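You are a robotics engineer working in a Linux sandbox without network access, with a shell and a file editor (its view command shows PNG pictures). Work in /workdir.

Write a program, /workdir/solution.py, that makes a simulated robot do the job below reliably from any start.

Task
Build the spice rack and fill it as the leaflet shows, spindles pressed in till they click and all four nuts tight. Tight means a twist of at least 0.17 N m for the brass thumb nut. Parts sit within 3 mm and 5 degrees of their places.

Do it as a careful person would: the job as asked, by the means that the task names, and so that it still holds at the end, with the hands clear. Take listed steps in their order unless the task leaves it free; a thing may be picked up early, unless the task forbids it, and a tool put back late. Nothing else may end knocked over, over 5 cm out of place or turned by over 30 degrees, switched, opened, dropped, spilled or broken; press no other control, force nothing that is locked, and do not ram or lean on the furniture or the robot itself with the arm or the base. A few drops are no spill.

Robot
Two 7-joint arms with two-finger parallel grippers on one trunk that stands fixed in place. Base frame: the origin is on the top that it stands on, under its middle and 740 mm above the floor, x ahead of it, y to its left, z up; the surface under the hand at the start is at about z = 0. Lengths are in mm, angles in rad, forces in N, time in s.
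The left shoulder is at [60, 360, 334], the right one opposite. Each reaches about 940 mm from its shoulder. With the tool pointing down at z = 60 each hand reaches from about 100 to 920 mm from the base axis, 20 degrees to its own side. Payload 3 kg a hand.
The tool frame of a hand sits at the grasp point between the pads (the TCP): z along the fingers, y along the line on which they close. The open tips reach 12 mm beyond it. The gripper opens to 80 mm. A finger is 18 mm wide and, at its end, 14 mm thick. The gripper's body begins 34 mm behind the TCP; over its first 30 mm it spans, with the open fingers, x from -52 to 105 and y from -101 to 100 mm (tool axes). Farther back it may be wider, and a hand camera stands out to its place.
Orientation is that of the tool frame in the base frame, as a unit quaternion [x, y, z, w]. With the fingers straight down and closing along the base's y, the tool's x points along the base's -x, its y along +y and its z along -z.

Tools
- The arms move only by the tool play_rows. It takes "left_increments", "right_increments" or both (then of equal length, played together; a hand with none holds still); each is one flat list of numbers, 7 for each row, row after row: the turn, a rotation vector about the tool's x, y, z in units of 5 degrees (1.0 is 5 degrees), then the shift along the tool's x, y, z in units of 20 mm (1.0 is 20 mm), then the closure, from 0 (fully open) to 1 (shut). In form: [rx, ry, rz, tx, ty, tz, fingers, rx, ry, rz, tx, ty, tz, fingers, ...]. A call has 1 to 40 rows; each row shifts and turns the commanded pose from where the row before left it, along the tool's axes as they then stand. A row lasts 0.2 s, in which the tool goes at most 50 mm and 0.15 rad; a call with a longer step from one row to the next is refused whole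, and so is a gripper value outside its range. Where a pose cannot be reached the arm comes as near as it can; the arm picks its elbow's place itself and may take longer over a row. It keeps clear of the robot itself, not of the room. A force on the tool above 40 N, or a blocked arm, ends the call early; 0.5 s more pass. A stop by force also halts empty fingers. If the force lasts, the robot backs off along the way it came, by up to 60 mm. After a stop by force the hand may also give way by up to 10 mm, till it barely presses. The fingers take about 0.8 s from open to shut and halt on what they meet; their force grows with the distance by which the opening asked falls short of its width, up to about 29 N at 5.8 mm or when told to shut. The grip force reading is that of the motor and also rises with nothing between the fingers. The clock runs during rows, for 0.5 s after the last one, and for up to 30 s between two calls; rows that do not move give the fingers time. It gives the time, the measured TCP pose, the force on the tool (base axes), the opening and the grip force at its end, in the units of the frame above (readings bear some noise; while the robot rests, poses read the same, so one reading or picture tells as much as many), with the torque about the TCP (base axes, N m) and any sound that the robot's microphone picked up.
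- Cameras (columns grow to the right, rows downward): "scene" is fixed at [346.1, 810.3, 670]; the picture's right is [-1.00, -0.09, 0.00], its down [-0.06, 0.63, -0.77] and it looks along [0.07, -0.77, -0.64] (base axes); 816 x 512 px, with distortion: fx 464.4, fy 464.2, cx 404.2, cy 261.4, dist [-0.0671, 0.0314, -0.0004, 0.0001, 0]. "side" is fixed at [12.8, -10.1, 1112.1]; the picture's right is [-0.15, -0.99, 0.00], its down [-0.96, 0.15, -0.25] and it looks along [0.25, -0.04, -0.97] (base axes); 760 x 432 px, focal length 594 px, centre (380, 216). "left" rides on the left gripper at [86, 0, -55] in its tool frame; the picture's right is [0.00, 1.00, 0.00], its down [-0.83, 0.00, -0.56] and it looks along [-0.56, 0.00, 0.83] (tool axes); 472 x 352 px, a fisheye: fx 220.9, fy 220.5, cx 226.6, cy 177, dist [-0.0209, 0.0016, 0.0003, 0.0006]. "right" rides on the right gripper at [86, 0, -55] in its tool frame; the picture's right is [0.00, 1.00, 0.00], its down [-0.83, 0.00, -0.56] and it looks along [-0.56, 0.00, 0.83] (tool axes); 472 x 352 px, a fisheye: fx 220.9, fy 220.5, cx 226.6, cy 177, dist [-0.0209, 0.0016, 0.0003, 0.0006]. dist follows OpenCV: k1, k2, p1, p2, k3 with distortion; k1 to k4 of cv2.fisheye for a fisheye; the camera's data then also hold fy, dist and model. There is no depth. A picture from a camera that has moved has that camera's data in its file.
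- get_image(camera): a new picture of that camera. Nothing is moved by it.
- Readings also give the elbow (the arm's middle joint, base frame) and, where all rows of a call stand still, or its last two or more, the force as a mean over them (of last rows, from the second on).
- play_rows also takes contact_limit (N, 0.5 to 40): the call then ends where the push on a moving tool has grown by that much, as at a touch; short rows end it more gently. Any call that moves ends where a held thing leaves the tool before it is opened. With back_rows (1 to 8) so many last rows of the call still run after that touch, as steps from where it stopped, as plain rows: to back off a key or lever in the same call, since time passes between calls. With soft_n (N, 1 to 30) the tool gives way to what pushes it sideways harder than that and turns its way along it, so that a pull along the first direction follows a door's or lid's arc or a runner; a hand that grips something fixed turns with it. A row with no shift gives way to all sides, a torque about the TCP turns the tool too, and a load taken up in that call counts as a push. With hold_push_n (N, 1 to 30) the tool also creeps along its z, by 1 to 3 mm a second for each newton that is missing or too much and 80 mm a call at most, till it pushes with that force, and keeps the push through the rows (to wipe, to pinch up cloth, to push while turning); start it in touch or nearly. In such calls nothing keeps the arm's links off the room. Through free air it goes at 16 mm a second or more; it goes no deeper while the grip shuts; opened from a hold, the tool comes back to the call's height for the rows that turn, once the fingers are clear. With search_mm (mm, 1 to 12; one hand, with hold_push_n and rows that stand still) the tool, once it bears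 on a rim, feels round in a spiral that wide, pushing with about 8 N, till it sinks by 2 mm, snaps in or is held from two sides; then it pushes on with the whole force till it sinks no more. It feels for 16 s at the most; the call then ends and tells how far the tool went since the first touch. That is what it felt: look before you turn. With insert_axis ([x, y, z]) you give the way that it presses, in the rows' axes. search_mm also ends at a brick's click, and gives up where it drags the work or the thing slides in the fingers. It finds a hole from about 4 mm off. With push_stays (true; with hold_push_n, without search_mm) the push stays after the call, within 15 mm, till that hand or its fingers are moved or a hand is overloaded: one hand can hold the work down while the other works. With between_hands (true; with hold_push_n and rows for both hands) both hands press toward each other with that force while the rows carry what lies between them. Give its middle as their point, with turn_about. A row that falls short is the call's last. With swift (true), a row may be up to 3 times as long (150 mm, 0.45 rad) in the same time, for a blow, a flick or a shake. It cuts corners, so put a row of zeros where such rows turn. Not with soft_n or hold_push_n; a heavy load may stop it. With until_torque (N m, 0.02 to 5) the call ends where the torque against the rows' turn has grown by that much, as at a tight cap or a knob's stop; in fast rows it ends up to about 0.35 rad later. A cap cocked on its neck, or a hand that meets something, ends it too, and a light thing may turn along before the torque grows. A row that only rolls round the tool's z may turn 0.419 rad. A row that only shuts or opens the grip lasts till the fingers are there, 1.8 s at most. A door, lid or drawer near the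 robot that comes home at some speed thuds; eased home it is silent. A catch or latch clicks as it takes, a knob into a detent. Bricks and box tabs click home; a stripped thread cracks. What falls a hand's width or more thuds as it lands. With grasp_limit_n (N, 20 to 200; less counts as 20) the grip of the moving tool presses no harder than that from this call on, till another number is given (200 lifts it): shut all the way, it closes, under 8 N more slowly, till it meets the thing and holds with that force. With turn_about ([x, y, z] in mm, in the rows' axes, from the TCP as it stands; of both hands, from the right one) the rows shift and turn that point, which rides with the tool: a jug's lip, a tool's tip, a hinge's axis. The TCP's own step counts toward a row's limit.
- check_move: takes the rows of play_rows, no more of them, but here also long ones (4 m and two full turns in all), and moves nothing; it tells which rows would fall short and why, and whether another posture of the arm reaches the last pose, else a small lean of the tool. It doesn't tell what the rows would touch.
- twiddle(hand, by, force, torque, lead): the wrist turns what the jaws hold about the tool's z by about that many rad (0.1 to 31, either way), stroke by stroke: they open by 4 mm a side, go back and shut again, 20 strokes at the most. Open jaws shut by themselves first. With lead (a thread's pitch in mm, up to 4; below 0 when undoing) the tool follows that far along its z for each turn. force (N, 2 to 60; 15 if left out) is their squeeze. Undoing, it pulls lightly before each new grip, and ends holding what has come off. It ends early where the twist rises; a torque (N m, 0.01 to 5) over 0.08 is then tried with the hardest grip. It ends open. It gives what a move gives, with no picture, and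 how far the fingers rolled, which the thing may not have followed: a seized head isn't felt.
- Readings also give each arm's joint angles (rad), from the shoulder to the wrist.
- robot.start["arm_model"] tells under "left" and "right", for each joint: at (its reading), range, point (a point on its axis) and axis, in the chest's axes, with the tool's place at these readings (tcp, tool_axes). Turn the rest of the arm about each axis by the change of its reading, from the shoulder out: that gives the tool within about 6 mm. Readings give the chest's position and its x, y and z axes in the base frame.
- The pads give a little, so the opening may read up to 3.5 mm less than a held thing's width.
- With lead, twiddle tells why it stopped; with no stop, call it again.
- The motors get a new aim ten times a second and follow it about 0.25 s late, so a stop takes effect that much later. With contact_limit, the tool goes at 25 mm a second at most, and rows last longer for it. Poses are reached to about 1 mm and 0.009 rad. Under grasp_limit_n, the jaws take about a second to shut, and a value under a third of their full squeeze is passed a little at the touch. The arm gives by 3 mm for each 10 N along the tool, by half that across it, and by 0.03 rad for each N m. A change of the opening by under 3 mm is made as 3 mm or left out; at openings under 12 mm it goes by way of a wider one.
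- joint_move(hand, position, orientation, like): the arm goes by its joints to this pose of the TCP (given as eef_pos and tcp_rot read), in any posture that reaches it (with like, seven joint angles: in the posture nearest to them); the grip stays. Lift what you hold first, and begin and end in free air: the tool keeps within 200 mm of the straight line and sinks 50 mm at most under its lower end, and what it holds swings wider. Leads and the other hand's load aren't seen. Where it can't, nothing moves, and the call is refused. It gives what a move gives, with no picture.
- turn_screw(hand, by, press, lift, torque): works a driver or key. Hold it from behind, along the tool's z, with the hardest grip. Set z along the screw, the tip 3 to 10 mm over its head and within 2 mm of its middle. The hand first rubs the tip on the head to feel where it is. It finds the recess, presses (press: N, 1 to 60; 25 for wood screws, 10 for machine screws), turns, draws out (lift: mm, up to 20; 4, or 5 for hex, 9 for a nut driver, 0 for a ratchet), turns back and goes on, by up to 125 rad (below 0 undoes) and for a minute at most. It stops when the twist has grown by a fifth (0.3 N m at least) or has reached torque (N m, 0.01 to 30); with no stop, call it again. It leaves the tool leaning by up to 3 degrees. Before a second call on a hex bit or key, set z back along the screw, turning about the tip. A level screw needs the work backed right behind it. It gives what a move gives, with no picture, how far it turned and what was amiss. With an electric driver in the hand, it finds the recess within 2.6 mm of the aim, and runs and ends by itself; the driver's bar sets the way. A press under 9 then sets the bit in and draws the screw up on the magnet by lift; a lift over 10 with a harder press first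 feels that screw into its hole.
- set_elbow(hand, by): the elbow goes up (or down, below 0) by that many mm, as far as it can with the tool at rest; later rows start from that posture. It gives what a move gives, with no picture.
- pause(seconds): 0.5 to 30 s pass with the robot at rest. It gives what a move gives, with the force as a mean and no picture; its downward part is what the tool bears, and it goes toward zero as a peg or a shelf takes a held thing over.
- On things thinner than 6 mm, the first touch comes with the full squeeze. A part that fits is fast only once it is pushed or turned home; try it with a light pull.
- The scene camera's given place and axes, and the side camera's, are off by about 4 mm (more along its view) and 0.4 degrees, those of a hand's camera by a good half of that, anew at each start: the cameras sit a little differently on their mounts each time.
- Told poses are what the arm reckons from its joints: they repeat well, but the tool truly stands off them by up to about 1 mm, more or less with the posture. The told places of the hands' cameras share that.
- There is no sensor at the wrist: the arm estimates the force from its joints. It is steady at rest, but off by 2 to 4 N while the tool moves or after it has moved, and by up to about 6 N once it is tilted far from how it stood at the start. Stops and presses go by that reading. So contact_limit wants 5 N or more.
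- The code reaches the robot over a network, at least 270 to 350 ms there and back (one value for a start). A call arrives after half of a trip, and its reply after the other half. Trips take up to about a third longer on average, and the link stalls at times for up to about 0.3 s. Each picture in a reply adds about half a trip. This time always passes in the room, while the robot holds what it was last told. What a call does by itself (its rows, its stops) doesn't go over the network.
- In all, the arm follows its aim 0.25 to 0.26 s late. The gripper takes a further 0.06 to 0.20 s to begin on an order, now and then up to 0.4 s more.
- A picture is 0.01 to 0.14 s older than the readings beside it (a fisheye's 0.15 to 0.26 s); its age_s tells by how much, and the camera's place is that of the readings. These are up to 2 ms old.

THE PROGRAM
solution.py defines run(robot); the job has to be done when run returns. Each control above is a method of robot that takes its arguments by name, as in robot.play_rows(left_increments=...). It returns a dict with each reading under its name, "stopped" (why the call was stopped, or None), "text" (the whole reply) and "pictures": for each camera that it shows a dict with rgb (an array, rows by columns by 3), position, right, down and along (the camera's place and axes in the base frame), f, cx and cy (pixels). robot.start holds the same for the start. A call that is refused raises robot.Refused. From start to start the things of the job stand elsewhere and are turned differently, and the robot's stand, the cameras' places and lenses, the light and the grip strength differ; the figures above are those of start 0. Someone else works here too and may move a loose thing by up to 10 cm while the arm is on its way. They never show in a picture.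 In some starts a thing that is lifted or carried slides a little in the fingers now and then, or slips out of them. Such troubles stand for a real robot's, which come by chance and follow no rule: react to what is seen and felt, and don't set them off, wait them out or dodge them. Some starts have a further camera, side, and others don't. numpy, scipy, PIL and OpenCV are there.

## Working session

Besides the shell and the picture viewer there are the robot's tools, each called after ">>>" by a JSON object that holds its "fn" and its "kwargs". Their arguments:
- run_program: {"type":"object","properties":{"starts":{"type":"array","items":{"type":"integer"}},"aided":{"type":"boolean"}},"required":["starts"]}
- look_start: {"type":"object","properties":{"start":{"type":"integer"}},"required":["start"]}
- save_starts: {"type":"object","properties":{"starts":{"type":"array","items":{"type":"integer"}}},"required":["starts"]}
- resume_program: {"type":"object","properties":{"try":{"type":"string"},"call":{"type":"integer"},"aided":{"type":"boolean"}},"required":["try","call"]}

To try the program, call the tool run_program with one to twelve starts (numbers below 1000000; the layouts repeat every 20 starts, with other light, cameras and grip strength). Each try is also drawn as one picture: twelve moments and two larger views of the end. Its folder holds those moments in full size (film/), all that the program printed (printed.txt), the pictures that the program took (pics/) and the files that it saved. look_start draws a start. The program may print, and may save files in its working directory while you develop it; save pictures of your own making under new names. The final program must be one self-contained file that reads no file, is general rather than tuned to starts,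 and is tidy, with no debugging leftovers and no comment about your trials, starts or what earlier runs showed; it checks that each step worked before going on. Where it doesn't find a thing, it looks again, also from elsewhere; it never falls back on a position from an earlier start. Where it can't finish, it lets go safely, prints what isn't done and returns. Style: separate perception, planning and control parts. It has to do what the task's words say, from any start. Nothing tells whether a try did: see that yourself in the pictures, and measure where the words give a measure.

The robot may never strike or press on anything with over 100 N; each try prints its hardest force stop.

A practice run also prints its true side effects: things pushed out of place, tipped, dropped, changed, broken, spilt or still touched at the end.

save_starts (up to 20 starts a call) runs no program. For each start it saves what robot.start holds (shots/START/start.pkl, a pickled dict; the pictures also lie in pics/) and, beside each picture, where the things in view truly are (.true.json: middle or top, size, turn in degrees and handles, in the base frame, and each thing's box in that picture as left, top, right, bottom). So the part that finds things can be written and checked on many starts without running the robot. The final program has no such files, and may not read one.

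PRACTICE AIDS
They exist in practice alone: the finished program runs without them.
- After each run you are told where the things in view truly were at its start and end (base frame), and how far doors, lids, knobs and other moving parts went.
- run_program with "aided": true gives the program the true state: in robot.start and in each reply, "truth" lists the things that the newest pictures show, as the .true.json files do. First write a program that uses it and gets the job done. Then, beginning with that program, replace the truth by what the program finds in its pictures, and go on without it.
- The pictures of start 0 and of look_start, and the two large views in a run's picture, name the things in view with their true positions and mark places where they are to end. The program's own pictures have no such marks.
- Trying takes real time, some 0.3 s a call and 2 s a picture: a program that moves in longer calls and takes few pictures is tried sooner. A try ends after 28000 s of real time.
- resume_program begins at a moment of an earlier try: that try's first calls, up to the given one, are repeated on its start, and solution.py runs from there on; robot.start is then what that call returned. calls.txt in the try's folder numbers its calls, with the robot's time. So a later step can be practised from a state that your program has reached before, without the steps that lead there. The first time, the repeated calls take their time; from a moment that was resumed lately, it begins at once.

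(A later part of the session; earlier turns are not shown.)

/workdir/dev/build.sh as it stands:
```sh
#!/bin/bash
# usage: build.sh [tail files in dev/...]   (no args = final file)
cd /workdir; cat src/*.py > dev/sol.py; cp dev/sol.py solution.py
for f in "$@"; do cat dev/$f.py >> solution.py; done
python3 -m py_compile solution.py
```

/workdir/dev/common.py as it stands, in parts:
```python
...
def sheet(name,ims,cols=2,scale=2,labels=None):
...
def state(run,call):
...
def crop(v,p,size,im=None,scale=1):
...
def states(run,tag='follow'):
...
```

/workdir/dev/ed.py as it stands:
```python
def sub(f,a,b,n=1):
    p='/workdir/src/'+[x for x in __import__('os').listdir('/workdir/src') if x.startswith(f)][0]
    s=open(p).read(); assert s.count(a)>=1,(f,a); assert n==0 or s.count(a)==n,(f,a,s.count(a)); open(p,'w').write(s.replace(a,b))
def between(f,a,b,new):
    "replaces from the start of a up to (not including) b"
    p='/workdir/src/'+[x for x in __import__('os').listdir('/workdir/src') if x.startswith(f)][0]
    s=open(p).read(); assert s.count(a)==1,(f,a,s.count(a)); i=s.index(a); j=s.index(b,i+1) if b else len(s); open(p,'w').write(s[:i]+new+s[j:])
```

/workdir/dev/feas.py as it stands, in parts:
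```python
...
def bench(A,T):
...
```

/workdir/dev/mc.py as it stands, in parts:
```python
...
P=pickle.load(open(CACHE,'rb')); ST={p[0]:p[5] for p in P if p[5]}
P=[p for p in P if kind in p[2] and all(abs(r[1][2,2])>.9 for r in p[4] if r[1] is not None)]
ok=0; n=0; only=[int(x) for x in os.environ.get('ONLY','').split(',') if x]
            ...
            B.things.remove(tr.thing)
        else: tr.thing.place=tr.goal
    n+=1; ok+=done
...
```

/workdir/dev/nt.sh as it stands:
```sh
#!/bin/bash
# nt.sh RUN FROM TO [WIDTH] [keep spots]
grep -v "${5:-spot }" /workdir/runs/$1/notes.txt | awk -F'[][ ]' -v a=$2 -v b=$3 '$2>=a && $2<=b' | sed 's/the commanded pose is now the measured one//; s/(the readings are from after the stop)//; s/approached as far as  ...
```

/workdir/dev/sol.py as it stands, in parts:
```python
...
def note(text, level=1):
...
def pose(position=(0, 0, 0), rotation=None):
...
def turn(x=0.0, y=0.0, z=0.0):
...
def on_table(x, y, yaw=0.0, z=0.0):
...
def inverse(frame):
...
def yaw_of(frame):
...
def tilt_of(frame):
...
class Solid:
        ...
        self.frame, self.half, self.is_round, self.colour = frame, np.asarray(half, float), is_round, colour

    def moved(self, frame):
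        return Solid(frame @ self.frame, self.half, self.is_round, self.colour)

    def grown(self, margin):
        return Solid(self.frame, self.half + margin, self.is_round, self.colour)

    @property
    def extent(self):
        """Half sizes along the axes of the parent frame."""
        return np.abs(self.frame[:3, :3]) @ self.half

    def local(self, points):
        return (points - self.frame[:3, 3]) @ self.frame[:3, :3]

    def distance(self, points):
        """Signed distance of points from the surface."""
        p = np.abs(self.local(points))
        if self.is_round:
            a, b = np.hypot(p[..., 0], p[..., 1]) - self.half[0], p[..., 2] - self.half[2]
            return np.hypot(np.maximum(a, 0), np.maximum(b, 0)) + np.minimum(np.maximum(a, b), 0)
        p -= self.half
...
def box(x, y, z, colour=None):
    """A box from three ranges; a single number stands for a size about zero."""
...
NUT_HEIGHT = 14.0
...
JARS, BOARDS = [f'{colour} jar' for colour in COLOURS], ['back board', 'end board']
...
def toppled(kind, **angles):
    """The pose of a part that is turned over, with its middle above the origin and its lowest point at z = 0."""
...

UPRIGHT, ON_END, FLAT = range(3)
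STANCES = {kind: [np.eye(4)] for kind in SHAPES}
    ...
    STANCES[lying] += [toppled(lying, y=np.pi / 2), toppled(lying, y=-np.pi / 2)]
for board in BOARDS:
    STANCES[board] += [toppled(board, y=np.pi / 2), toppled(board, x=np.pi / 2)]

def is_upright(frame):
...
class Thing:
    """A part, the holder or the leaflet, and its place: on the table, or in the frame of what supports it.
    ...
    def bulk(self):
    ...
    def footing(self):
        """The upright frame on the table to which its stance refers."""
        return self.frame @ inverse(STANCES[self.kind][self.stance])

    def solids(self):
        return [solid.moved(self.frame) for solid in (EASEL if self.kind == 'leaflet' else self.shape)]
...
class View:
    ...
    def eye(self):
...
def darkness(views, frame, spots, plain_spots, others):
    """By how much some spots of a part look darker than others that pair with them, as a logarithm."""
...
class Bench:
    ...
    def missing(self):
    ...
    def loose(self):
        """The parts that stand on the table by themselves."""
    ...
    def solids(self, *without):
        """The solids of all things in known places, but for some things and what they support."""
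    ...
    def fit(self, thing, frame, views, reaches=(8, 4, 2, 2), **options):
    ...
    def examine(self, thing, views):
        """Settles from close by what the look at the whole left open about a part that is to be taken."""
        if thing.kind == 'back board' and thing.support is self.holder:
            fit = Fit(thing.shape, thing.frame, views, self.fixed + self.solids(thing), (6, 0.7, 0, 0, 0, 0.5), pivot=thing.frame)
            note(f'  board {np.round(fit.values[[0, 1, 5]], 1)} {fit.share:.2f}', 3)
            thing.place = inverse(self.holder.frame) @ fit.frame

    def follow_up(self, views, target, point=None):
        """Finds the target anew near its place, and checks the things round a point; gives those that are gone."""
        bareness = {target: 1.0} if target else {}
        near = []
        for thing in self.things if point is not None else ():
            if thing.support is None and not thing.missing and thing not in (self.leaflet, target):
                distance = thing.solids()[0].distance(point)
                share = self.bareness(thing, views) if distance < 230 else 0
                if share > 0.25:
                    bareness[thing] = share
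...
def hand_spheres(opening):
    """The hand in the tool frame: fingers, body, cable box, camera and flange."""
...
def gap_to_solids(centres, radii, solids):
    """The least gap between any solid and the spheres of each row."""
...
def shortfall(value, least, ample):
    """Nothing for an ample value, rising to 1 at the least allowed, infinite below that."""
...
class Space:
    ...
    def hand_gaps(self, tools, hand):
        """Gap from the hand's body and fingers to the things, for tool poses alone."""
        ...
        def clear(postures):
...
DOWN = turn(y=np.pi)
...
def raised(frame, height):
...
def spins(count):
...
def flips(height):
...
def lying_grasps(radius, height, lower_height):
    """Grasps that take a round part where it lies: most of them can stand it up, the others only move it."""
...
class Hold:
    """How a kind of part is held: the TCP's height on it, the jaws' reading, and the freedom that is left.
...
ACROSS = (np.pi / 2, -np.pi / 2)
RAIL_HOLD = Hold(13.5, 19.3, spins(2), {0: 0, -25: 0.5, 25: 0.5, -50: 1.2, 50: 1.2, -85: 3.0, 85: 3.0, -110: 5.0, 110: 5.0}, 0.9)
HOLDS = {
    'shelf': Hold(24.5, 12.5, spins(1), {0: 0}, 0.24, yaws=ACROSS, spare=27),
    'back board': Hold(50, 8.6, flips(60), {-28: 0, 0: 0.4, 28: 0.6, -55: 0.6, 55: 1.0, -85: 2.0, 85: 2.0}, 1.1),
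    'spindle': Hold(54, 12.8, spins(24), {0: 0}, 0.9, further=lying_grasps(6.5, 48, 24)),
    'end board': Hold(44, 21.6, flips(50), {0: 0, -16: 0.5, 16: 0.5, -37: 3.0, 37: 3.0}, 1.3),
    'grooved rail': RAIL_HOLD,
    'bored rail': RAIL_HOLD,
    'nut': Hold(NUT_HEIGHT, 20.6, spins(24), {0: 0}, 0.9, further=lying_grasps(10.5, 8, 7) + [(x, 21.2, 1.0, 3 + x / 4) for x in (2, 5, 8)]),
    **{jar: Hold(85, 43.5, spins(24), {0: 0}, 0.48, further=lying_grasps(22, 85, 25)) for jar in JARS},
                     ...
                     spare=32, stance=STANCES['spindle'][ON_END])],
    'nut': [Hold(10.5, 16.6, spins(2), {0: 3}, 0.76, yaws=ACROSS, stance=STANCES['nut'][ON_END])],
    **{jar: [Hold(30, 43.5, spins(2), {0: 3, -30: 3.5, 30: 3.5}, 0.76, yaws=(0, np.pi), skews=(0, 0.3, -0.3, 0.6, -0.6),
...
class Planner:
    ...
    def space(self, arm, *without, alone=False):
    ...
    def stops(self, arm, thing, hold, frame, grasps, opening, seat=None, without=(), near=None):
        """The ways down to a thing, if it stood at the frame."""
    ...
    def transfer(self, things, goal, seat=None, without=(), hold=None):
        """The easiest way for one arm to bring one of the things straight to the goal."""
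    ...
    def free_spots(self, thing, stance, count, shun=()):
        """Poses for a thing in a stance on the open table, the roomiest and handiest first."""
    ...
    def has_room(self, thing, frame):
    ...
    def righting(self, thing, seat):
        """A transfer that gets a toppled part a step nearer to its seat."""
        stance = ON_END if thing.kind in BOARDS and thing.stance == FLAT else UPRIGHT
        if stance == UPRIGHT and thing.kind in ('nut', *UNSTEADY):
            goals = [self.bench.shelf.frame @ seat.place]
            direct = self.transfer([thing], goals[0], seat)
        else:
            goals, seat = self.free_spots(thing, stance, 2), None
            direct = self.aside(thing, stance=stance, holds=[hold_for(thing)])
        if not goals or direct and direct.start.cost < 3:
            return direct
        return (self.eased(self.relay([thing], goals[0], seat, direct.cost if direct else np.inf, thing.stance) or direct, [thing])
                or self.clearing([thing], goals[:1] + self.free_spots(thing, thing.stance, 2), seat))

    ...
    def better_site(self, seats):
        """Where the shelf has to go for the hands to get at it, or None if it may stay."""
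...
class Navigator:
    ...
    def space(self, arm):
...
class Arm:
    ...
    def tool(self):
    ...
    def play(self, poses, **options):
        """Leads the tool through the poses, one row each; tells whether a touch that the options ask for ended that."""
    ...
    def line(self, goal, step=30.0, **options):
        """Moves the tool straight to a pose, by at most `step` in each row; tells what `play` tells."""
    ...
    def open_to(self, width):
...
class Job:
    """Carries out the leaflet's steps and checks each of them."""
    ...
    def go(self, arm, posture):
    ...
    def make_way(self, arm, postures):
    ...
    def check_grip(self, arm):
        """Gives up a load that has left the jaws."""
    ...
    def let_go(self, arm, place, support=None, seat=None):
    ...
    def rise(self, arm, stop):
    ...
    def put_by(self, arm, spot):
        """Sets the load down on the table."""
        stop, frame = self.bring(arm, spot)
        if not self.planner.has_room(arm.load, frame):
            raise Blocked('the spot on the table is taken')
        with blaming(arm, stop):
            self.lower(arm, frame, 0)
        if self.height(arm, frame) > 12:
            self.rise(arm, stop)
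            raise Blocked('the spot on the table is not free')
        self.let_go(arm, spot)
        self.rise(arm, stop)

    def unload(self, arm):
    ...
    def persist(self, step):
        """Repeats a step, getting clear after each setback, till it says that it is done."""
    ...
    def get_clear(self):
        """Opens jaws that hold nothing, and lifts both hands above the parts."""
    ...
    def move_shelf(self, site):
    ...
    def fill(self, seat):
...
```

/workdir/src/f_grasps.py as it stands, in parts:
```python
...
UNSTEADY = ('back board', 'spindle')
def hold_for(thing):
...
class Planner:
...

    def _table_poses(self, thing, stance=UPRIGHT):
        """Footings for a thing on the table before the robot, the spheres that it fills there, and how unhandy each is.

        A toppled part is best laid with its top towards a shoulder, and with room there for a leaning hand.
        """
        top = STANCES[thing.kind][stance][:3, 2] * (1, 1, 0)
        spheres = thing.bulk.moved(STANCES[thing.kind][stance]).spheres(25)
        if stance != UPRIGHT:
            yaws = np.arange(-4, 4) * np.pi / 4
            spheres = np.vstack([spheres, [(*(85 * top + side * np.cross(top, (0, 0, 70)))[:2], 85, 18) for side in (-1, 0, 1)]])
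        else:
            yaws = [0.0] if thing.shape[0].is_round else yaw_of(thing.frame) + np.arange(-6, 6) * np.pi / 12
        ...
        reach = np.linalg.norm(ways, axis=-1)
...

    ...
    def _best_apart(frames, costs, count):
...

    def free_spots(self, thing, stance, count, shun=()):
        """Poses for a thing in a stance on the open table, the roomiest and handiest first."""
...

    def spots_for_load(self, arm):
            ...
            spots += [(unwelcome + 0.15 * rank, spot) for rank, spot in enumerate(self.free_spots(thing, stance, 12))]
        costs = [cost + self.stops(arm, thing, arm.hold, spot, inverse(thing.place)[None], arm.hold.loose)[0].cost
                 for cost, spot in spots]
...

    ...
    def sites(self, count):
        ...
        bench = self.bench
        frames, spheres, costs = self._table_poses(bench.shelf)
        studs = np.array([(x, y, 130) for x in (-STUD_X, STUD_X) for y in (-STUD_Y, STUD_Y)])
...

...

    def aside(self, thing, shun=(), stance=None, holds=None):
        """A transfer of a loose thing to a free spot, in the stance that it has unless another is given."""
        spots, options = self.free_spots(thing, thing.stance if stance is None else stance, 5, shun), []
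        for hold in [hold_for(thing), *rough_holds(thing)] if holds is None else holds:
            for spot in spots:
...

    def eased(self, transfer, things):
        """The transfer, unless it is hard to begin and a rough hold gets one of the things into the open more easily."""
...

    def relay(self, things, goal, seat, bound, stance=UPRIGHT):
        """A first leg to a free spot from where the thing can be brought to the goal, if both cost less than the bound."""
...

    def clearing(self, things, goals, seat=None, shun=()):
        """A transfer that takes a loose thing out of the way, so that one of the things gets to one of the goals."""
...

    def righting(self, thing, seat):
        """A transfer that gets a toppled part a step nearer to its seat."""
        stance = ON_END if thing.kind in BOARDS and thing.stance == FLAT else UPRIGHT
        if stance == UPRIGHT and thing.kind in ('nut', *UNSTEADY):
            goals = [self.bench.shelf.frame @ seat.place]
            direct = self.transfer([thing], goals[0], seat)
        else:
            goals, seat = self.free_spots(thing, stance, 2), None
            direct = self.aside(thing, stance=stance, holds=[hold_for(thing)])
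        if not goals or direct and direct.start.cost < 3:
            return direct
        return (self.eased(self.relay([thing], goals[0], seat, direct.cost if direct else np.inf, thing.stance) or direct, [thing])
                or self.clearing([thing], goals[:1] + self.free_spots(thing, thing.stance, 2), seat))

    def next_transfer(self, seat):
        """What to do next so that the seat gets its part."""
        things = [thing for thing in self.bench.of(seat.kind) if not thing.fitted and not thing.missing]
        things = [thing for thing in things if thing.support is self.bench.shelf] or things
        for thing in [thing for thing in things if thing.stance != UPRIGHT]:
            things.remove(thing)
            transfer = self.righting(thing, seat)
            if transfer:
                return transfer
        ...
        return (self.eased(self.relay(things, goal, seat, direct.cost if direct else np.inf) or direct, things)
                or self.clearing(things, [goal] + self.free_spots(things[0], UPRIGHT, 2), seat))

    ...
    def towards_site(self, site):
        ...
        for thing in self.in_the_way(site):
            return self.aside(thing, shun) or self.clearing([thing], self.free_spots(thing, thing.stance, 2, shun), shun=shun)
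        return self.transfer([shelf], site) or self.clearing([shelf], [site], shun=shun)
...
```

```bash
cd /workdir/dev; (A=1 N=0 python3 rf.py nut 027_start46 027_start47 027_start48 027_start50 > o1.txt 2>&1 & A=1 N=0 python3 rf.py nut 027_start51 027_start52 027_start53 > o2.txt 2>&1; wait); cat o1.txt o2.txt | cut -c6-190 | sed 's/follow nut //'; grep -h "force\|blocked" ../runs/027_start4[678]/notes.txt ../runs/027_start5[03]/notes.txt | cut -c1-200 | head
```

```text
46 471 st 0 at [133. -65.] axis 0 err [-161. -329.] z86 tilt 0 yaw 8 WRONG 1s ['[(0, 45, 781), (0, 45, 781), (1, 91, 673), (1, 45, 697), (2, 49, 724), (2, 48, 725)]']
47 524 st 0 at [387.  14.] axis 0 err [74. 36.] z86 tilt 0 yaw -93 WRONG 1s ['[(0, 44, 1094), (0, 44, 1094), (1, -42, 953), (1, 45, 944), (2, 44, 921), (2, 43, 914)]']
48 488 st 1 at [427. 262.] axis -102 err [0. 2.] z10 tilt 90 yaw 170 1s ['[(0, -104, 1016), (0, -104, 984), (1, -170, 1114), (1, -101, 1200), (2, -176, 1075), (2, -100, 1134)
50 472 st 1 at [411. 121.] axis -81 err [ 1. -0.] z10 tilt 90 yaw 11 0s ['[(0, -86, 799), (0, -86, 800), (1, -81, 883), (1, -82, 880), (2, -86, 845), (2, -86, 843)]']
51 513 st 0 at [ 506. -233.] axis 0 err [117. -85.] z9 tilt 0 yaw -130 WRONG 1s ['[(0, 44, 1044), (0, 44, 1044), (1, 41, 1034), (1, 41, 1035), (2, -46, 1032), (2, 39, 1027)]'
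51 519 st 0 at [ 505. -235.] axis 0 err [116. -87.] z9 tilt 0 yaw -130 WRONG 1s ['[(0, 41, 1197), (0, 41, 1189), (1, 88, 1136), (1, 39, 1164), (2, 84, 1136), (2, 39, 1154)]']
51 524 st 0 at [ 506. -234.] axis 0 err [117. -86.] z9 tilt 0 yaw -130 WRONG 1s ['[(0, 41, 1059), (0, 41, 1058), (1, 0, 1056), (1, 40, 1032), (2, -2, 1040), (2, 40, 1024)]']
51 530 st 0 at [ 505. -235.] axis 0 err [116. -87.] z9 tilt 0 yaw -130 WRONG 1s ['[(0, 40, 1184), (0, 40, 1179), (1, 88, 1135), (1, 38, 1156), (2, 80, 1147), (2, 39, 1147)]']
51 535 st 0 at [ 505. -234.] axis 0 err [116. -86.] z9 tilt 0 yaw -130 WRONG 1s ['[(0, 40, 1079), (0, 40, 1079), (1, 88, 1049), (1, 38, 1031), (2, 85, 1039), (2, 41, 1031)]']
51 572 st 1 at [399. 182.] axis 46 err [215.  59.] z9 tilt 180 yaw 176 WRONG 1s ['[(0, 0, 1018), (0, 0, 1018), (1, 45, 1048), (1, -1, 1046), (2, -47, 1035), (2, -4, 1021)]']
51 576 st 2 at [397. 181.] axis 169 err [213.  58.] z9 tilt 180 yaw 176 WRONG 1s ['[(0, -4, 1007), (0, -4, 1008), (1, -5, 997), (1, -4, 999), (2, -10, 1009), (2, -8, 1008)]']
51 635 st 0 at [ 390. -147.] axis 0 err [1. 1.] z9 tilt 0 yaw -130 1s ['[(0, 14, 945), (0, 14, 945), (1, 43, 855), (1, 19, 792), (2, 88, 817), (2, 17, 857)]']
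52 421 st 0 at [510. -39.] axis 0 err [-0. -1.] z9 tilt 0 yaw 176 1s ['[(0, -149, 1017), (0, -149, 1018), (1, 177, 841), (1, -150, 883), (2, 136, 878), (2, -144, 920)]']
53 432 st 0 at [384. 100.] axis 0 err [1. 1.] z9 tilt 0 yaw -9 1s ['[(0, -119, 1012), (0, -119, 1013), (1, 176, 888), (1, -120, 853), (2, -133, 863), (2, -118, 887)]']
[351 800s]     play_rows: the right tool went since the first touch: [-0.8, 3.0, 0.0] | stopped in row 2 (right hand): the force on the tool passed its limit at 40 N (the readings are from after the s
[386 827s]     play_rows: the right tool went since the first touch: [-0.8, -3.6, -3.0] | stopped in row 2 (right hand): the force on the tool passed its limit at 40 N (the readings are from after the
```

```bash
cd /workdir/dev; python3 tw3.py 027 2>&1 | cut -c1-190 | head -34
```

```text
start46 
   412r z92 12/5T:0 26/2T:17 
   553r z92 12/5T:0 26/2T:13 
   605l z92 12/4T:0 26/2T:10
start47 
   461r z91 12/5T:0 26/2T:12 
   586l z92 12/4T:0 26/2T:11 
   644r z92 12/5T:0 26/2T:12
start48 
   526r z92 12/5T:0 26/2T:19 
   563l z91 12/4T:0 26/2T:13 
   621r z92 12/4T:0 26/2T:15
start49 
start50 
   412l z93 12/4T:0 26/2T:13 
   509l z92 12/4T:0 26/2T:16 
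   539l z93 12/4T:0 26/2T:13
start51 
start52 
   448r z92 12/5T:0 26/2T:12 
   505l z91 12/4T:0 26/2T:14 
   607r z92 12/5T:0 26/2T:13
start53 
   453r z92 12/4T:0 26/2T:13 
   485l z92 12/4T:0 26/2T:13 
   519r z92 12/4T:0 26/2T:10
```

```bash
cd /workdir/dev; cat > ln.py <<'E'
from common import *
import sol
ims=[]
for run,call in [('027_start51',513),('027_start51',572),('027_start51',635),('027_start48',488),('027_start50',472),('027_start53',432)]:
    B,vs,t,A=state(run,call); B.follow_up(vs,t)
    for v in vs: ims.append(crop(v,t.footing[:3,3]+(0,0,9),48))
sheet('o.png',ims,6,3.5)
E
python3 ln.py; cd ..; dev/nt.sh 027_start47 338 390 170 | cut -c1-150 | head -32
```

```text
[339 773s] grip 21.3 miss [0.1 0.1 0.7]
[347 786s] TRUE held end board [-0.3 -0.1 -0.6] tilt 0 yaw 0.0
[347 786s] load z -1.0 pitch -0.5 0.94>0.93 n126
[347 786s] TRUE shelf [-0.2 -0.7 0.5] tilt 0 yaw -0.1
[350 792s] down [ 0.5 0.2 58.9]
[351 800s] play_rows: the right tool went since the first touch: [-0.8, 3.0, 0.0] | stopped in row 2 (right hand): the force on the tool passed its li
[351 800s] felt [ 0.4 -3.5 0. ]
[353 804s] end board by right cost 0.9 stance 0 tilt 0.0>0.0 x -16
[360 818s] TRUE end board [ 0.1 -1. 0. ] tilt 0 yaw 0.4
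[363 826s] grip 21.6 miss [ 0.3 -0.4 0.1]
[374 845s] TRUE held end board [0.4 0.2 0.3] tilt 0 yaw 0.2
[374 845s] load z -0.6 pitch -0.2 0.95>0.94 n217
[374 845s] TRUE shelf [ 0.3 -0.3 0.5] tilt 0 yaw -0.1
[377 855s] down [-0.2 -0.1 -0.1]
[379 858s] grooved rail by left cost 0.8 stance 0 tilt 0.0>0.0 x 0
[389 877s] TRUE grooved rail [ 1.3 -0.4 0. ] tilt 0 yaw -0.2
```

View /workdir/dev/o.png

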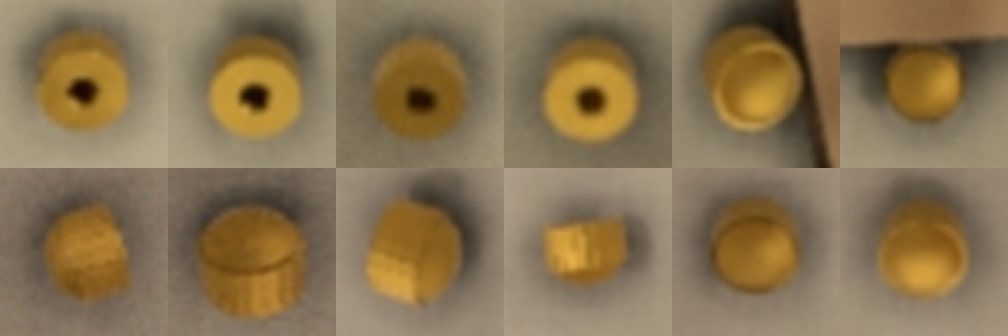

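```bash
cd /workdir/dev; python3 - <<'E'
from ed import *
sub('b',"UPRIGHT, ON_END, FLAT = range(3)","UPRIGHT, ON_END, FLAT, UPSIDE_DOWN = range(4)")
sub('b',"for board in BOARDS:\n","STANCES['nut'].append(toppled('nut', x=np.pi))\nfor board in BOARDS:\n")
sub('f',"lying_grasps(10.5, 8, 7)","lying_grasps(10.5, 8, 6)")
sub('f',"stance = ON_END if thing.kind in BOARDS and thing.stance == FLAT else UPRIGHT","stance = ON_END if thing.stance == (FLAT if thing.kind in BOARDS else UPSIDE_DOWN) else UPRIGHT")
sub('c2','''            thing.place = inverse(self.holder.frame) @ fit.frame
''','''            thing.place = inverse(self.holder.frame) @ fit.frame
        elif thing.kind == 'nut' and thing.support is None:
            turned = self.fit(thing, thing.footing @ STANCES['nut'][UPSIDE_DOWN], views).frame
            rim = [(7, 0, 0), (0, 7, 0), (-7, 0, 0), (0, -7, 0)]
            hole = darkness(views, turned, np.multiply(rim, 0.15), rim, self.fixed + self.solids(thing))
            note(f'  hole {hole:.2f}', 3)
            if hole > 0.5:
                thing.place, thing.fallen = turned, False
            elif thing.stance == UPSIDE_DOWN:
                thing.place = thing.footing
''')
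E
./build.sh devlog inject; cat > ln2.py <<'E'
from common import *
import sol
for run in ['027_start51','027_start48','027_start50','027_start46','025_start14']:
  out=[]
  for call,B,vs,t,A in states(run):
    if t and t.kind=='nut':
        B.follow_up(vs,t); sol.note=lambda s,l=0:out.append(f'{call}:{s[7:]}') if 'hole' in s else 0; B.examine(t,vs)
  print(run,*out)
E
python3 ln2.py; STANCE=3 V=1 timeout 200 python3 mc.py nut 6 0 | cut -d' ' -f1,2,6- &  STANCE=1 V=1 timeout 200 python3 mc.py nut 12 1 | cut -d' ' -f1,2,6-; wait
```

```text
027_start51 345:0.01 393:-0.05 444:-0.07 466:-0.18 513:1.23 519:1.33 524:1.17 530:1.39 535:1.04 572:0.96 576:0.94 597:0.60 635:-0.17 676:-0.02
027_start48 148:-0.06 401:-0.02 435:-0.11 488:-0.10 543:-0.04 578:-0.15 600:-0.10
027_start50 391:-0.19 424:-0.12 472:-0.07 519:-0.15 553:-0.20 579:-0.09
027_start46 58:0.04 394:-0.21 422:-0.16 471:-0.13 509:-0.01 534:-0.21 563:-0.00 585:0.04
025_start14Traceback (most recent call last):
Traceback (most recent call last):
  File "/workdir/dev/mc.py", line 26, in <module>
    t=B.things[ti] if B.things[ti].kind==k else [x for x in B.things if x.kind==k and x.support is B.holder][0]
                                                ~~~~~~~~~~~~~~~~~~~~~~~~~~~~~~~~~~~~~~~~~~~~~~~~~~~~~~~~~~~~^^^
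  File "/workdir/dev/mc.py", line 26, in <module>
    t=B.things[ti] if B.things[ti].kind==k else [x for x in B.things if x.kind==k and x.support is B.holder][0]
                                                ~~~~~~~~~~~~~~~~~~~~~~~~~~~~~~~~~~~~~~~~~~~~~~~~~~~~~~~~~~~~^^^
IndexError: list index out of range
IndexError: list index out of range
```

```bash
cd /workdir/dev; sed -i 's/^P=\[p for p in P if kind in p\[2\] and/P=[p for p in P if kind in p[2] and p[4][p[3]][0] in (p[2],"holder") and/' mc.py; (STANCE=3 V=1 timeout 400 python3 mc.py nut 8 0 > o1.txt;  STANCE=2 V=1 timeout 200 python3 mc.py "end board" 8 1 >> o1.txt) 2>&1 &  (STANCE=1 V=1 timeout 200 python3 mc.py nut 10 1 > o2.txt; STANCE=2 V=1 timeout 350 python3 mc.py "back board" 10 1 >> o2.txt) 2>&1; wait; sed 's/\[ *[-0-9.]* *[-0-9.]*\] //' o1.txt o2.txt | cut -d' ' -f1,2,4-
cat > inject.py <<'E'


_take = Job.take; _rng = None
ATTEMPTS = 7
CHANCE = {'back board': .6, 'spindle': .25, 'end board': .3, 'nut': .2, 'grooved rail': .15, 'bored rail': .15, **{j: .35 for j in JARS}}
def take(self, transfer):
    global _rng
    _rng = _rng or np.random.default_rng(int(self.arms[0].robot.start['pictures']['left']['rgb'].astype(int).sum()))
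    thing, arm = transfer.thing, transfer.arm
    first = thing.stance == UPRIGHT and not getattr(thing, 'tested', False) and transfer.seat is not None
    _take(self, transfer)
    if first:
        thing.tested = True
    if not first or _rng.uniform() > CHANCE.get(thing.kind, 0): return
    here, goal = arm.tool @ thing.place, transfer.end.frame
    for share in _rng.uniform(0.1, 0.7, 8):
        spot = pose(here[:3, 3] + share * (goal[:3, 3] - here[:3, 3]), here[:3, :3]); spot[2, 3] = 0
        if not self.planner.has_room(thing, spot) or self.bench.shelf.solids()[0].distance(spot[:3, 3]) < 70: continue
        stop = self.planner.stops(arm, thing, arm.hold, spot, inverse(thing.place)[None], arm.hold.loose, near=arm.posture)[0]
        if stop.cost < 2:
            self.make_way(arm, stop.postures); self.go(arm, stop.postures[0]); break
    with suppress(Setback):
        sign = _rng.choice([-1, 1])
        tilt = turn(x=sign * _rng.uniform(.15, .4)) if thing.kind in BOARDS else turn(y=sign * _rng.uniform(0, .15 if 'rail' in thing.kind else .45))
        arm.line(raised(arm.aim, _rng.uniform(0, 20)) @ tilt)
    note(f'INJECT {thing.kind} at {np.round(arm.tool[:3, 3])}', 2)
    arm.open_to(80); arm.play([arm.aim] * 3); arm.open_to(0)
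    self.check_grip(arm)
Job.take = take
_persist = Job.persist
def work(self):
    self.persist(self.get_bearings)
    site = self.planner.better_site(self.seats)
    with suppress(Setback):
        if site is not None: self.persist(lambda: self.move_shelf(site))
        self.persist(self.free_parts)
    broken = False
    for i, seat in enumerate(self.seats):
        if broken and i < 12: continue
        self.get_clear()
        try: self.persist(lambda: self.fill(seat))
        except Setback as e:
            note(f'GAVE UP {seat.kind}: {e}', 0)
            for arm in self.arms:
                self.get_clear()
                if arm.load: arm.open_to(70); arm.load = None
            for t in self.bench.missing(): self.bench.things.remove(t)
            for t in self.bench.loose():
                if t.stance != UPRIGHT: t.fitted = True
            if 3 < i < 8: broken = True
        self.misfits = 0
        for arm in self.arms: arm.chain.failed.clear()
Job.work = work
E
./build.sh devlog inject; python3 smoke.py 025_start13 70 | tail -3
```

```text
0 start48 rack 69 leaf 58 hold 200 base 445 ['nut0', 'nut1', 'nut1', 'nut0'] FAIL 23s
1 start42 rack 26 leaf 200 hold 200 base 191 ['nut5', 'nut0'] FAIL 18s
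2 start53 rack 200 leaf 200 hold 200 base 115 ['yellow jar0', 'nut0', 'nut1'] FAIL 15s
3 start42 rack 36 leaf 200 hold 200 base 316 ['black jar0', 'yellow jar0', 'nut5', 'black jar0', 'green jar0', 'nut1'] FAIL 24s
4 start40 rack 99 leaf 73 hold 200 base 436 ['yellow jar0'] FAIL 8s
5 start46 rack 200 leaf 200 hold 200 base 155 ['black jar0', 'nut1', 'nut2', 'nut0', 'nut2', 'nut12'] FAIL 36s
6 start40 rack 200 leaf 11 hold 200 base 496 ['yellow jar0'] FAIL 7s
7 start47 rack 13 leaf 200 hold 200 base 205 ['nut3', 'nut1', 'nut1'] FAIL 18s
nut 0 8
0 start41 rack 200 leaf 12 hold 52 base 292 ['black jar0', '0', '3', '2', '0'] OK 17s
1 start42 rack 17 leaf 200 hold 200 base 212 ['3', '2', '1'] OK 2s
2 start43 rack 113 leaf 35 hold 200 base 478 ['3', '3', '0'] OK 2s
3 start41 rack 200 leaf 200 hold 200 base 165 ['5', '3', '0'] OK 4s
4 start43 rack 37 leaf 74 hold 200 base 420 ['4', '3', '0'] OK 2s
5 start48 rack 15 leaf 200 hold 200 base 261 ['4', '3', '1'] OK 3s
6 start46 rack 1 leaf 116 hold 200 base 272 ['end board3'] FAIL 37s
7 start47 rack 148 leaf 23 hold 200 base 475 ['end board1'] FAIL 24s
end board of 8
0 start41 rack 107 leaf 200 hold 200 base 391 ['8'] OK 1s
1 start42 rack 81 leaf 200 hold 200 base 256 ['8'] OK 2s
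2 start45 rack 81 leaf 200 hold 200 base 398 ['5', '7'] OK 40s
3 start40 rack 79 leaf 200 hold 200 base 159 ['5', '6'] OK 34s
4 start43 rack 71 leaf 90 hold 200 base 439 ['4', '7'] OK 35s
5 start47 rack 50 leaf 200 hold 200 base 312 ['9'] OK 1s
6 start46 rack 5 leaf 200 hold 200 base 281 ['4', '9'] OK 3s
7 start47 rack 147 leaf 54 hold 200 base 493 ['4', '7'] OK 29s
8 start13 rack 22 leaf 200 hold 200 base 262 [] FAIL 32s
9 start18 rack 17 leaf 200 hold 200 base 235 ['8'] OK 1s
nut 9 10
0 start41 rack 200 leaf 36 hold 200 base 302 ['3', '3'] OK 4s
1 start42 rack 53 leaf 33 hold 34 base 479 ['black jar0', '3', '3'] OK 17s
2 start46 rack 7 leaf 200 hold 33 base 261 ['3', '3'] OK 4s
3 start41 rack 200 leaf 30 hold -1 base 252 ['4', '3'] OK 5s
4 start45 rack -1 leaf 160 hold 30 base 227 [] FAIL 18s
5 start50 rack 42 leaf 200 hold 50 base 158 [] FAIL 33s
6 start47 rack 200 leaf 101 hold 11 base 407 ['3', '3'] OK 5s
7 start48 rack 200 leaf 78 hold 27 base 398 ['3', '3'] OK 5s
8 start13 rack 57 leaf 200 hold 40 base 222 ['green jar2', '5', '3'] OK 13s
9 start18 rack 0 leaf 200 hold 88 base 203 [] FAIL 26s
back board of 10
diverged/ended at 72 joint_move vs joint_move
```

```bash
cd /workdir/dev; cat > hk.py <<'E'
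H=sol.HOLDS[k]; idx=np.flatnonzero(H.costs>1.7); print(t.stance,np.round(t.place,1))
spot=J.planner.free_spots(t,1,2)[0]
for arm in J.arms:
  for F in t.place,spot:
    E=J.planner.stops(arm,t,H,F,H.grasps[idx],H.loose)
    print(arm.name,[(round(sol.tilt_of(sol.DOWN@H.grasps[i]),1),int(H.grasps[i][2,3]),round(e.cost,1)) for i,e in zip(idx,E) if np.isfinite(e.cost)][::2])
E
STANCE=3 HOOK=hk.py ONLY=0 python3 mc.py nut 8 0 | sed 's/np.float64//g'
```

```text
3 [[-9.000e-01  4.000e-01  0.000e+00  4.890e+02]
 [ 4.000e-01  9.000e-01  0.000e+00 -2.415e+02]
 [ 0.000e+00  0.000e+00 -1.000e+00  1.700e+01]
 [ 0.000e+00  0.000e+00  0.000e+00  1.000e+00]]
left []
left [((0.8), 14, (5.9)), ((1.1), 10, (5.4)), ((1.3), 9, (0.7))]
right []
right [((0.8), 14, (0.4)), ((1.1), 10, (0.8)), ((1.3), 9, (0.6))]
nut 0 of 0
```

```bash
cd /workdir/dev; python3 - <<'E'
from ed import *
sub('f',"""    'nut': Hold(NUT_HEIGHT, 20.6, spins(24), {0: 0}, 0.9, further=lying_grasps(10.5, 8, 6) + [(x, 21.2, 1.0, 3 + x / 4) for x in (2, 5, 8)]),
""","""    'nut': Hold(NUT_HEIGHT, 20.6, spins(24), {0: 0}, 0.9, further=lying_grasps(10.5, 8, 7) + NUT_TURNING_GRASPS),
""")
sub('f',"RAIL_HOLD = Hold(","NUT_TURNING_GRASPS = [grasp for x in (2, 5, 8) for grasp in ((x, 21.2, 1.0, 3 + x / 4), (-x, -4.2, 1.0 - np.pi, 3 + x / 4))]\nRAIL_HOLD = Hold(")
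sub('f',"""    'nut': [Hold(10.5, 16.6,""","""    'back board': [Hold(13.5, 59.6, flips(60), {-50: 3, 50: 3, -75: 4, 75: 4, -100: 5, 100: 5}, 0.76, stance=STANCES['back board'][FLAT])],
    'end board': [Hold(16.5, 49.6, flips(50), {0: 3, -35: 3.5, 35: 3.5}, 0.76, skews=(0, 0.4, -0.4), spare=30,
                       stance=STANCES['end board'][FLAT])],
    'nut': [Hold(10.5, 16.6,""")
E
./build.sh devlog inject; (STANCE=3 V=1 timeout 400 python3 mc.py nut 6 0 > o1.txt) 2>&1 &  (ONLY=4,5,9 STANCE=2 V=1 timeout 350 python3 mc.py "back board" 10 1 > o2.txt; ONLY=6,7 STANCE=2 V=1 timeout 200 python3 mc.py "end board" 8 1 >> o2.txt) 2>&1; wait; sed 's/\[ *[-0-9.]* *[-0-9.]*\] //' o1.txt o2.txt | cut -d' ' -f1,2,4-
```

```text
0 start48 rack 69 leaf 58 hold 200 base 445 ['nut0', 'nut1', 'nut1', 'nut0'] FAIL 24s
1 start42 rack 26 leaf 200 hold 200 base 191 ['nut5', 'nut0'] FAIL 25s
2 start53 rack 200 leaf 200 hold 200 base 115 ['yellow jar0', 'nut0', 'nut1'] FAIL 20s
3 start42 rack 36 leaf 200 hold 200 base 316 ['black jar0', 'yellow jar0', 'nut5', 'black jar0', 'green jar0', 'nut1'] FAIL 30s
4 start40 rack 99 leaf 73 hold 200 base 436 ['yellow jar0'] FAIL 9s
5 start46 rack 200 leaf 200 hold 200 base 155 ['black jar0', 'nut1', 'nut2', 'nut0', 'nut2', 'nut12'] FAIL 44s
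nut 0 6
4 start45 rack -1 leaf 160 hold 30 base 227 [] FAIL 21s
5 start50 rack 42 leaf 200 hold 50 base 158 [] FAIL 45s
9 start18 rack 0 leaf 200 hold 88 base 203 ['6', '3', '3'] OK 33s
back board of 3
6 start46 rack 1 leaf 116 hold 200 base 272 ['end board3'] FAIL 48s
7 start47 rack 148 leaf 23 hold 200 base 475 ['8', '3', '2', '0'] OK 12s
end board of 2
```

```bash
cd /workdir/dev; cat > hk.py <<'E'
H=sol.HOLDS[k]; idx=np.flatnonzero(H.costs>2.9)
spot=J.planner.free_spots(t,1,2)[0]
arm=J.arms[1]
for F in t.place,spot,sol.on_table(400,-250):
    E=J.planner.stops(arm,t,H,F,H.grasps[idx],H.loose)
    print(arm.name,[(round(sol.tilt_of(sol.DOWN@H.grasps[i]),2),int(H.grasps[i][0,3]),int(H.grasps[i][2,3]),round(e.cost,1)) for i,e in zip(idx,E) if np.isfinite(e.cost)])
sp=J.planner.space(arm,t,alone=True); sp.things=[]
for i in idx[-6:]:
  for F in t.place,spot:
    T=F@H.turns@H.grasps[i]; T=T[np.abs(T[:,2,1])<.1]; T=T[T[:,2,2]<0]
    print(np.round(T[:1,2],2),np.round(sp.hand_gaps(T[:1],sol.hand_spheres(33)),1),end='')
  print()
E
STANCE=3 HOOK=hk.py ONLY=0 python3 mc.py nut 8 0 | sed 's/np.float64//g'
```

```text
right []
right []
right [((1.0), 8, 21, (2.5))]Traceback (most recent call last):
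  File "/workdir/dev/mc.py", line 37, in <module>
    if os.environ.get("HOOK"): exec(open(os.environ["HOOK"]).read()); continue
                               ~~~~^^^^^^^^^^^^^^^^^^^^^^^^^^^^^^^^^
  File "<string>", line 11, in <module>
  File "/workdir/dev/sol.py", line 1131, in hand_gaps
    return np.minimum(gap_to_solids(centres, hand[:, 3], self.things), above)
                      ~~~~~~~~~~~~~^^^^^^^^^^^^^^^^^^^^^^^^^^^^^^^^^^
  File "/workdir/dev/sol.py", line 1082, in gap_to_solids
    low, high = centres.min((0, 1)), centres.max((0, 1))
                ~~~~~~~~~~~^^^^^^^^
    return umr_minimum(a, axis, None, out, keepdims, initial, where)
ValueError: zero-size array to reduction operation minimum which has no identity
```

```bash
cd /workdir/dev; cat > hk.py <<'E'
H=sol.HOLDS[k]; idx=np.flatnonzero(H.costs>2.9)
spot=J.planner.free_spots(t,1,2)[0]; print(np.round(spot[:3],1))
arm=J.arms[1]
sp=J.planner.space(arm,t,alone=True); sp.things=[sol.box(1,1,1)]
for i in idx[-6:]:
  for F in t.place,spot,sol.on_table(400,-250):
    T=F@H.turns@H.grasps[i]; T=T[np.abs(T[:,2,1])<.1]; T=T[T[:,2,2]<0]
    if len(T): print(np.round(T[0,2],2),np.round(sp.hand_gaps(T[:1],sol.hand_spheres(33)),1),end='')
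    else: print(' - ',end='')
  print()
E
STANCE=3 HOOK=hk.py ONLY=0 python3 mc.py nut 8 0 | sed 's/np.float64//g'; grep -n -A22 "^def hand_spheres" ../src/d_kinematics.py
```

```text
[[ -0.   -0.7  -0.7 446. ]
 [  0.   -0.7   0.7 114. ]
 [ -1.    0.    0.   10.5]]
 - [-0.54  0.   -0.84 12.5 ] [-9.9][ 0.84  0.   -0.54 21.2 ] [1.6]
[ 0.84  0.   -0.54 21.2 ] [1.6][-0.54  0.   -0.84 12.5 ] [-9.9] - 
 - [-0.54  0.   -0.84 15.5 ] [-6.9][ 0.84  0.   -0.54 21.2 ] [1.6]
[ 0.84  0.   -0.54 21.2 ] [1.6][-0.54  0.   -0.84 15.5 ] [-6.9] - 
 - [-0.54  0.   -0.84 18.5 ] [-3.9][ 0.84  0.   -0.54 21.2 ] [1.6]
[ 0.84  0.   -0.54 21.2 ] [1.6][-0.54  0.   -0.84 18.5 ] [-3.9] - 
nut 0 of 0
24:def hand_spheres(opening):
25-    """The hand in the tool frame: fingers, body, cable box, camera and flange."""
26-    spheres = []
27-    for side in (-1, 1):
28-        y = side * (opening / 2 + 7)
29-        spheres += row_of((-3, y, 5), (-3, y, -11), 3, 7) + row_of((3, y, 5), (3, y, -11), 3, 7)
30-        spheres += [(0, y + side * 9, -25, 11)]
31-        spheres += row_of((side * 11, -91, -44), (side * 11, 91, -44), 15, 10.5)
32-        spheres += row_of((-40, side * 5, -52), (-40, side * 5, -66), 2, 14)
33-        spheres += [(0, side * 62, -122, 26)]
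34-    spheres += row_of((0, -74, -76), (0, 74, -76), 7, 30)
35-    spheres += [(91, 0, -58, 22), (65, 0, -76, 10), (45, 0, -85, 10), (0, 0, -130, 46), (0, 0, -165, 46)]
36-    return np.array(spheres, float)
37-
38-
39-class Chain:
40-    """One arm's kinematics, for many postures at a time, and its links as spheres."""
41-
42-    def __init__(self, model, chest):
43-        self.zero = np.array(model['at'], float)
44-        self.low, self.high = np.array(model['range'], float).T
45-        self.points = np.array(model['point'], float) + chest
46-        self.axes = unit(np.array(model['axis'], float))
```

```bash
cd /workdir/dev; grep -n "stance" ../src/f_grasps.py | sed -n '8,60p' | cut -c1-170; python3 - <<'E'
from ed import *
sub('b','''        """The upright frame on the table to which its stance refers."""
        return self.frame @ inverse(STANCES[self.kind][self.stance])
''','''        """The upright frame on the table to which its stance refers."""
        frame = self.frame @ inverse(self.bearing)
        return on_table(*frame[:2, 3], yaw_of(frame))
''')
sub('b','''    @property
    def footing(self):''','''    @property
    def bearing(self):
        """The pose that its stance gives it on its footing."""
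        return STANCES[self.kind][self.stance]

    @property
    def footing(self):''')
sub('b',"for board in BOARDS:\n","NUT_ON_ITS_RIM = toppled('nut', y=np.pi / 2 + 0.35)\nfor board in BOARDS:\n")
sub('f',"NUT_TURNING_GRASPS = [grasp for x in (2, 5, 8) for grasp in ((x, 21.2, 1.0, 3 + x / 4), (-x, -4.2, 1.0 - np.pi, 3 + x / 4))]\n","")
sub('f',"+ NUT_TURNING_GRASPS","+ [(-2.5, 0.5, 0.8 - np.pi, 3)]")
sub('f',"def _table_poses(self, thing, stance=UPRIGHT):","def _table_poses(self, thing, bearing):")
sub('f','''        top = STANCES[thing.kind][stance][:3, 2] * (1, 1, 0)
        spheres = thing.bulk.moved(STANCES[thing.kind][stance]).spheres(25)
        if stance != UPRIGHT:
''','''        top = bearing[:3, 2] * (1, 1, 0)
        spheres = thing.bulk.moved(bearing).spheres(25)
        if not is_upright(bearing):
''')
sub('f',"self._table_poses(bench.shelf)","self._table_poses(bench.shelf, np.eye(4))")
between('f',"    def free_spots(","        costs = [cost + self.stops(arm, thing, arm.hold",'''    def free_spots(self, thing, bearing, count, shun=()):
        """Poses for a thing with a bearing on the open table, the roomiest and handiest first."""
        frames, spheres, costs = self._table_poses(thing, bearing)
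        costs += 2 * shortfall(gap_to_solids(*spheres, self.bench.solids(thing) + self.bench.fixed + list(shun)), 22, 110)
        return [frame @ bearing for frame in self._best_apart(frames, costs, count)]

    def spots_for_load(self, arm):
        """Where an arm can set down what it holds, the easiest first; a spindle is best laid down, all else stood up."""
        thing = arm.load
        spots = [] if arm.taken_from is None else [(4.0, arm.taken_from)]
        for bearing in STANCES[thing.kind]:
            unwelcome = 3.0 * (is_upright(bearing) == (thing.kind == 'spindle'))
            spots += [(unwelcome + 0.15 * rank, spot) for rank, spot in enumerate(self.free_spots(thing, bearing, 12))]
''')
sub('f','''    def aside(self, thing, shun=(), stance=None, holds=None):
        """A transfer of a loose thing to a free spot, in the stance that it has unless another is given."""
        spots, options = self.free_spots(thing, thing.stance if stance is None else stance, 5, shun), []
''','''    def aside(self, thing, shun=(), bearing=None, holds=None):
        """A transfer of a loose thing to a free spot, with the bearing that it has unless another is given."""
        spots, options = self.free_spots(thing, thing.bearing if bearing is None else bearing, 6, shun), []
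''')
between('f',"    def relay(","    def clearing(",'''    def relay(self, things, goal, seat, bound):
        """A first leg to a free spot from where the thing can be brought to the goal, if both cost less than the bound."""
        best, (count, easy) = None, (6, 1.5) if things[0].stance == UPRIGHT else (25, 2.5)
        for spot in self.free_spots(things[0], things[0].bearing, count):
            second = self.transfer([Thing(things[0].kind, spot)], goal, seat, things)
            first = second and second.cost < bound - 1.5 and self.transfer(things, spot)
            if first and first.cost + second.cost + 1.5 < bound:
                best, bound = first, first.cost + second.cost + 1.5
                if max(second.start.cost, first.end.cost) < easy:
                    break
        return best

''')
between('f',"    def righting(","    def next_transfer(",'''    def righting(self, thing, seat):
        """A transfer that gets a toppled part a step nearer to its seat.

        A flat board is first stood on its end. A nut that is upside down is let go on its rim, and falls on its side.
        """
        bearing = np.eye(4)
        if thing.kind in BOARDS and thing.stance == FLAT:
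            bearing = STANCES[thing.kind][ON_END]
        elif thing.stance == UPSIDE_DOWN:
            bearing = NUT_ON_ITS_RIM
        if is_upright(bearing) and thing.kind in ('nut', *UNSTEADY):
            goals = [self.bench.shelf.frame @ seat.place]
            direct = self.transfer([thing], goals[0], seat)
        else:
            goals, seat = self.free_spots(thing, bearing, 2), None
            direct = self.aside(thing, bearing=bearing, holds=[hold_for(thing)])
        if not goals or direct and direct.start.cost < 3:
            return direct
        return (self.eased(self.relay([thing], goals[0], seat, direct.cost if direct else np.inf) or direct, [thing])
                or self.clearing([thing], goals[:1] + self.free_spots(thing, thing.bearing, 2), seat))

''')
sub('f',"self.free_spots(things[0], UPRIGHT, 2)","self.free_spots(things[0], np.eye(4), 2)")
sub('f',"self.free_spots(thing, thing.stance, 2, shun)","self.free_spots(thing, thing.bearing, 2, shun)")
sub('h','''        self.let_go(arm, spot)
        self.rise(arm, stop)
''','''        thing = self.let_go(arm, spot)
        thing.place = thing.footing @ thing.bearing
        self.rise(arm, stop)
''')
E
sed -i 's/else: tr.thing.place=tr.goal/else: tr.thing.place=tr.goal; tr.thing.place=tr.thing.footing@tr.thing.bearing/' mc.py
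./build.sh devlog inject; (STANCE=3 V=1 timeout 400 python3 mc.py nut 4 0 > o1.txt) 2>&1 &  (STANCE=3 V=1 timeout 400 python3 mc.py nut 4 1 > o2.txt) 2>&1; wait; sed 's/\[ *[-0-9.]* *[-0-9.]*\] //' o1.txt o2.txt | cut -d' ' -f1,2,4-
```

```text
83:    'back board': [Hold(13.5, 59.6, flips(60), {-50: 3, 50: 3, -75: 4, 75: 4, -100: 5, 100: 5}, 0.76, stance=STANCES['back board'][FLAT])],
85:                       stance=STANCES['end board'][FLAT])],
86:    'nut': [Hold(10.5, 16.6, spins(2), {0: 3}, 0.76, yaws=ACROSS, stance=STANCES['nut'][ON_END])],
88:                  spare=36, stance=STANCES[jar][ON_END])] for jar in JARS},
94:    return FLAT_HOLDS[thing.kind] if thing.kind in BOARDS and thing.stance == FLAT else HOLDS[thing.kind]
99:    if thing.stance == UPRIGHT:
151:    order = costs if near is None else costs + 0.25 * posture_distance(postures[:, :, 0], near)
226:    def _table_poses(self, thing, stance=UPRIGHT):
231:        top = STANCES[thing.kind][stance][:3, 2] * (1, 1, 0)
232:        spheres = thing.bulk.moved(STANCES[thing.kind][stance]).spheres(25)
233:        if stance != UPRIGHT:
257:    def free_spots(self, thing, stance, count, shun=()):
258:        """Poses for a thing in a stance on the open table, the roomiest and handiest first."""
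259:        frames, spheres, costs = self._table_poses(thing, stance)
261:        return [frame @ STANCES[thing.kind][stance] for frame in self._best_apart(frames, costs, count)]
267:        for stance in range(len(STANCES[thing.kind])):
268:            unwelcome = 3.0 * ((stance == UPRIGHT) == (thing.kind == 'spindle'))
269:            spots += [(unwelcome + 0.15 * rank, spot) for rank, spot in enumerate(self.free_spots(thing, stance, 12))]
295:    def aside(self, thing, shun=(), stance=None, holds=None):
296:        """A transfer of a loose thing to a free spot, in the stance that it has unless another is given."""
297:        spots, options = self.free_spots(thing, thing.stance if stance is None else stance, 5, shun), []
313:    def relay(self, things, goal, seat, bound, stance=UPRIGHT):
316:        for spot in self.free_spots(things[0], stance, 6 if stance == UPRIGHT else 25):
321:                if max(second.start.cost, first.end.cost) < (1.5 if stance == UPRIGHT else 2.5):
328:        distances = {other: min(other.solids()[0].distance(place[:3, 3]) for place in places) for other in self.bench.loose()}
329:        for other in sorted(distances, key=distances.get):
330:            if other not in things and distances[other] < 240:
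332:                    radius = max(distances[other] + 50, 130)
340:        stance = ON_END if thing.stance == (FLAT if thing.kind in BOARDS else UPSIDE_DOWN) else UPRIGHT
341:        if stance == UPRIGHT and thing.kind in ('nut', *UNSTEADY):
345:            goals, seat = self.free_spots(thing, stance, 2), None
346:            direct = self.aside(thing, stance=stance, holds=[hold_for(thing)])
349:        return (self.eased(self.relay([thing], goals[0], seat, direct.cost if direct else np.inf, thing.stance) or direct, [thing])
350:                or self.clearing([thing], goals[:1] + self.free_spots(thing, thing.stance, 2), seat))
356:        for thing in [thing for thing in things if thing.stance != UPRIGHT]:
408:            return self.aside(thing, shun) or self.clearing([thing], self.free_spots(thing, thing.stance, 2, shun), shun=shun)
416:            if bench.shelf.solids()[0].distance(thing.frame[:3, 3]) < 140:
515:                 + 0.15 * posture_distance(postures, arm.posture) + 1.5 * np.array(hidden) + np.where(reached, 0, np.inf))
0 start48 rack 69 leaf 58 hold 200 base 445 ['nut0', 'nut1', 'nut1', 'nut0'] FAIL 28s
1 start42 rack 26 leaf 200 hold 200 base 191 ['nut5', 'nut0'] FAIL 18s
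2 start53 rack 200 leaf 200 hold 200 base 115 ['7', '7'] OK 4s
3 start42 rack 36 leaf 200 hold 200 base 316 ['black jar0', '4', '7'] OK 5s
nut 2 4
0 start41 rack 107 leaf 200 hold 200 base 391 ['4', '8'] OK 1s
1 start42 rack 84 leaf 200 hold 200 base 256 ['black jar0', '3', '7'] OK 6s
2 start45 rack 82 leaf 200 hold 200 base 398 ['yellow jar0', '3', '7'] OK 6s
3 start40 rack 80 leaf 200 hold 200 base 159 ['13', '6'] OK 13s
nut 4 4
```

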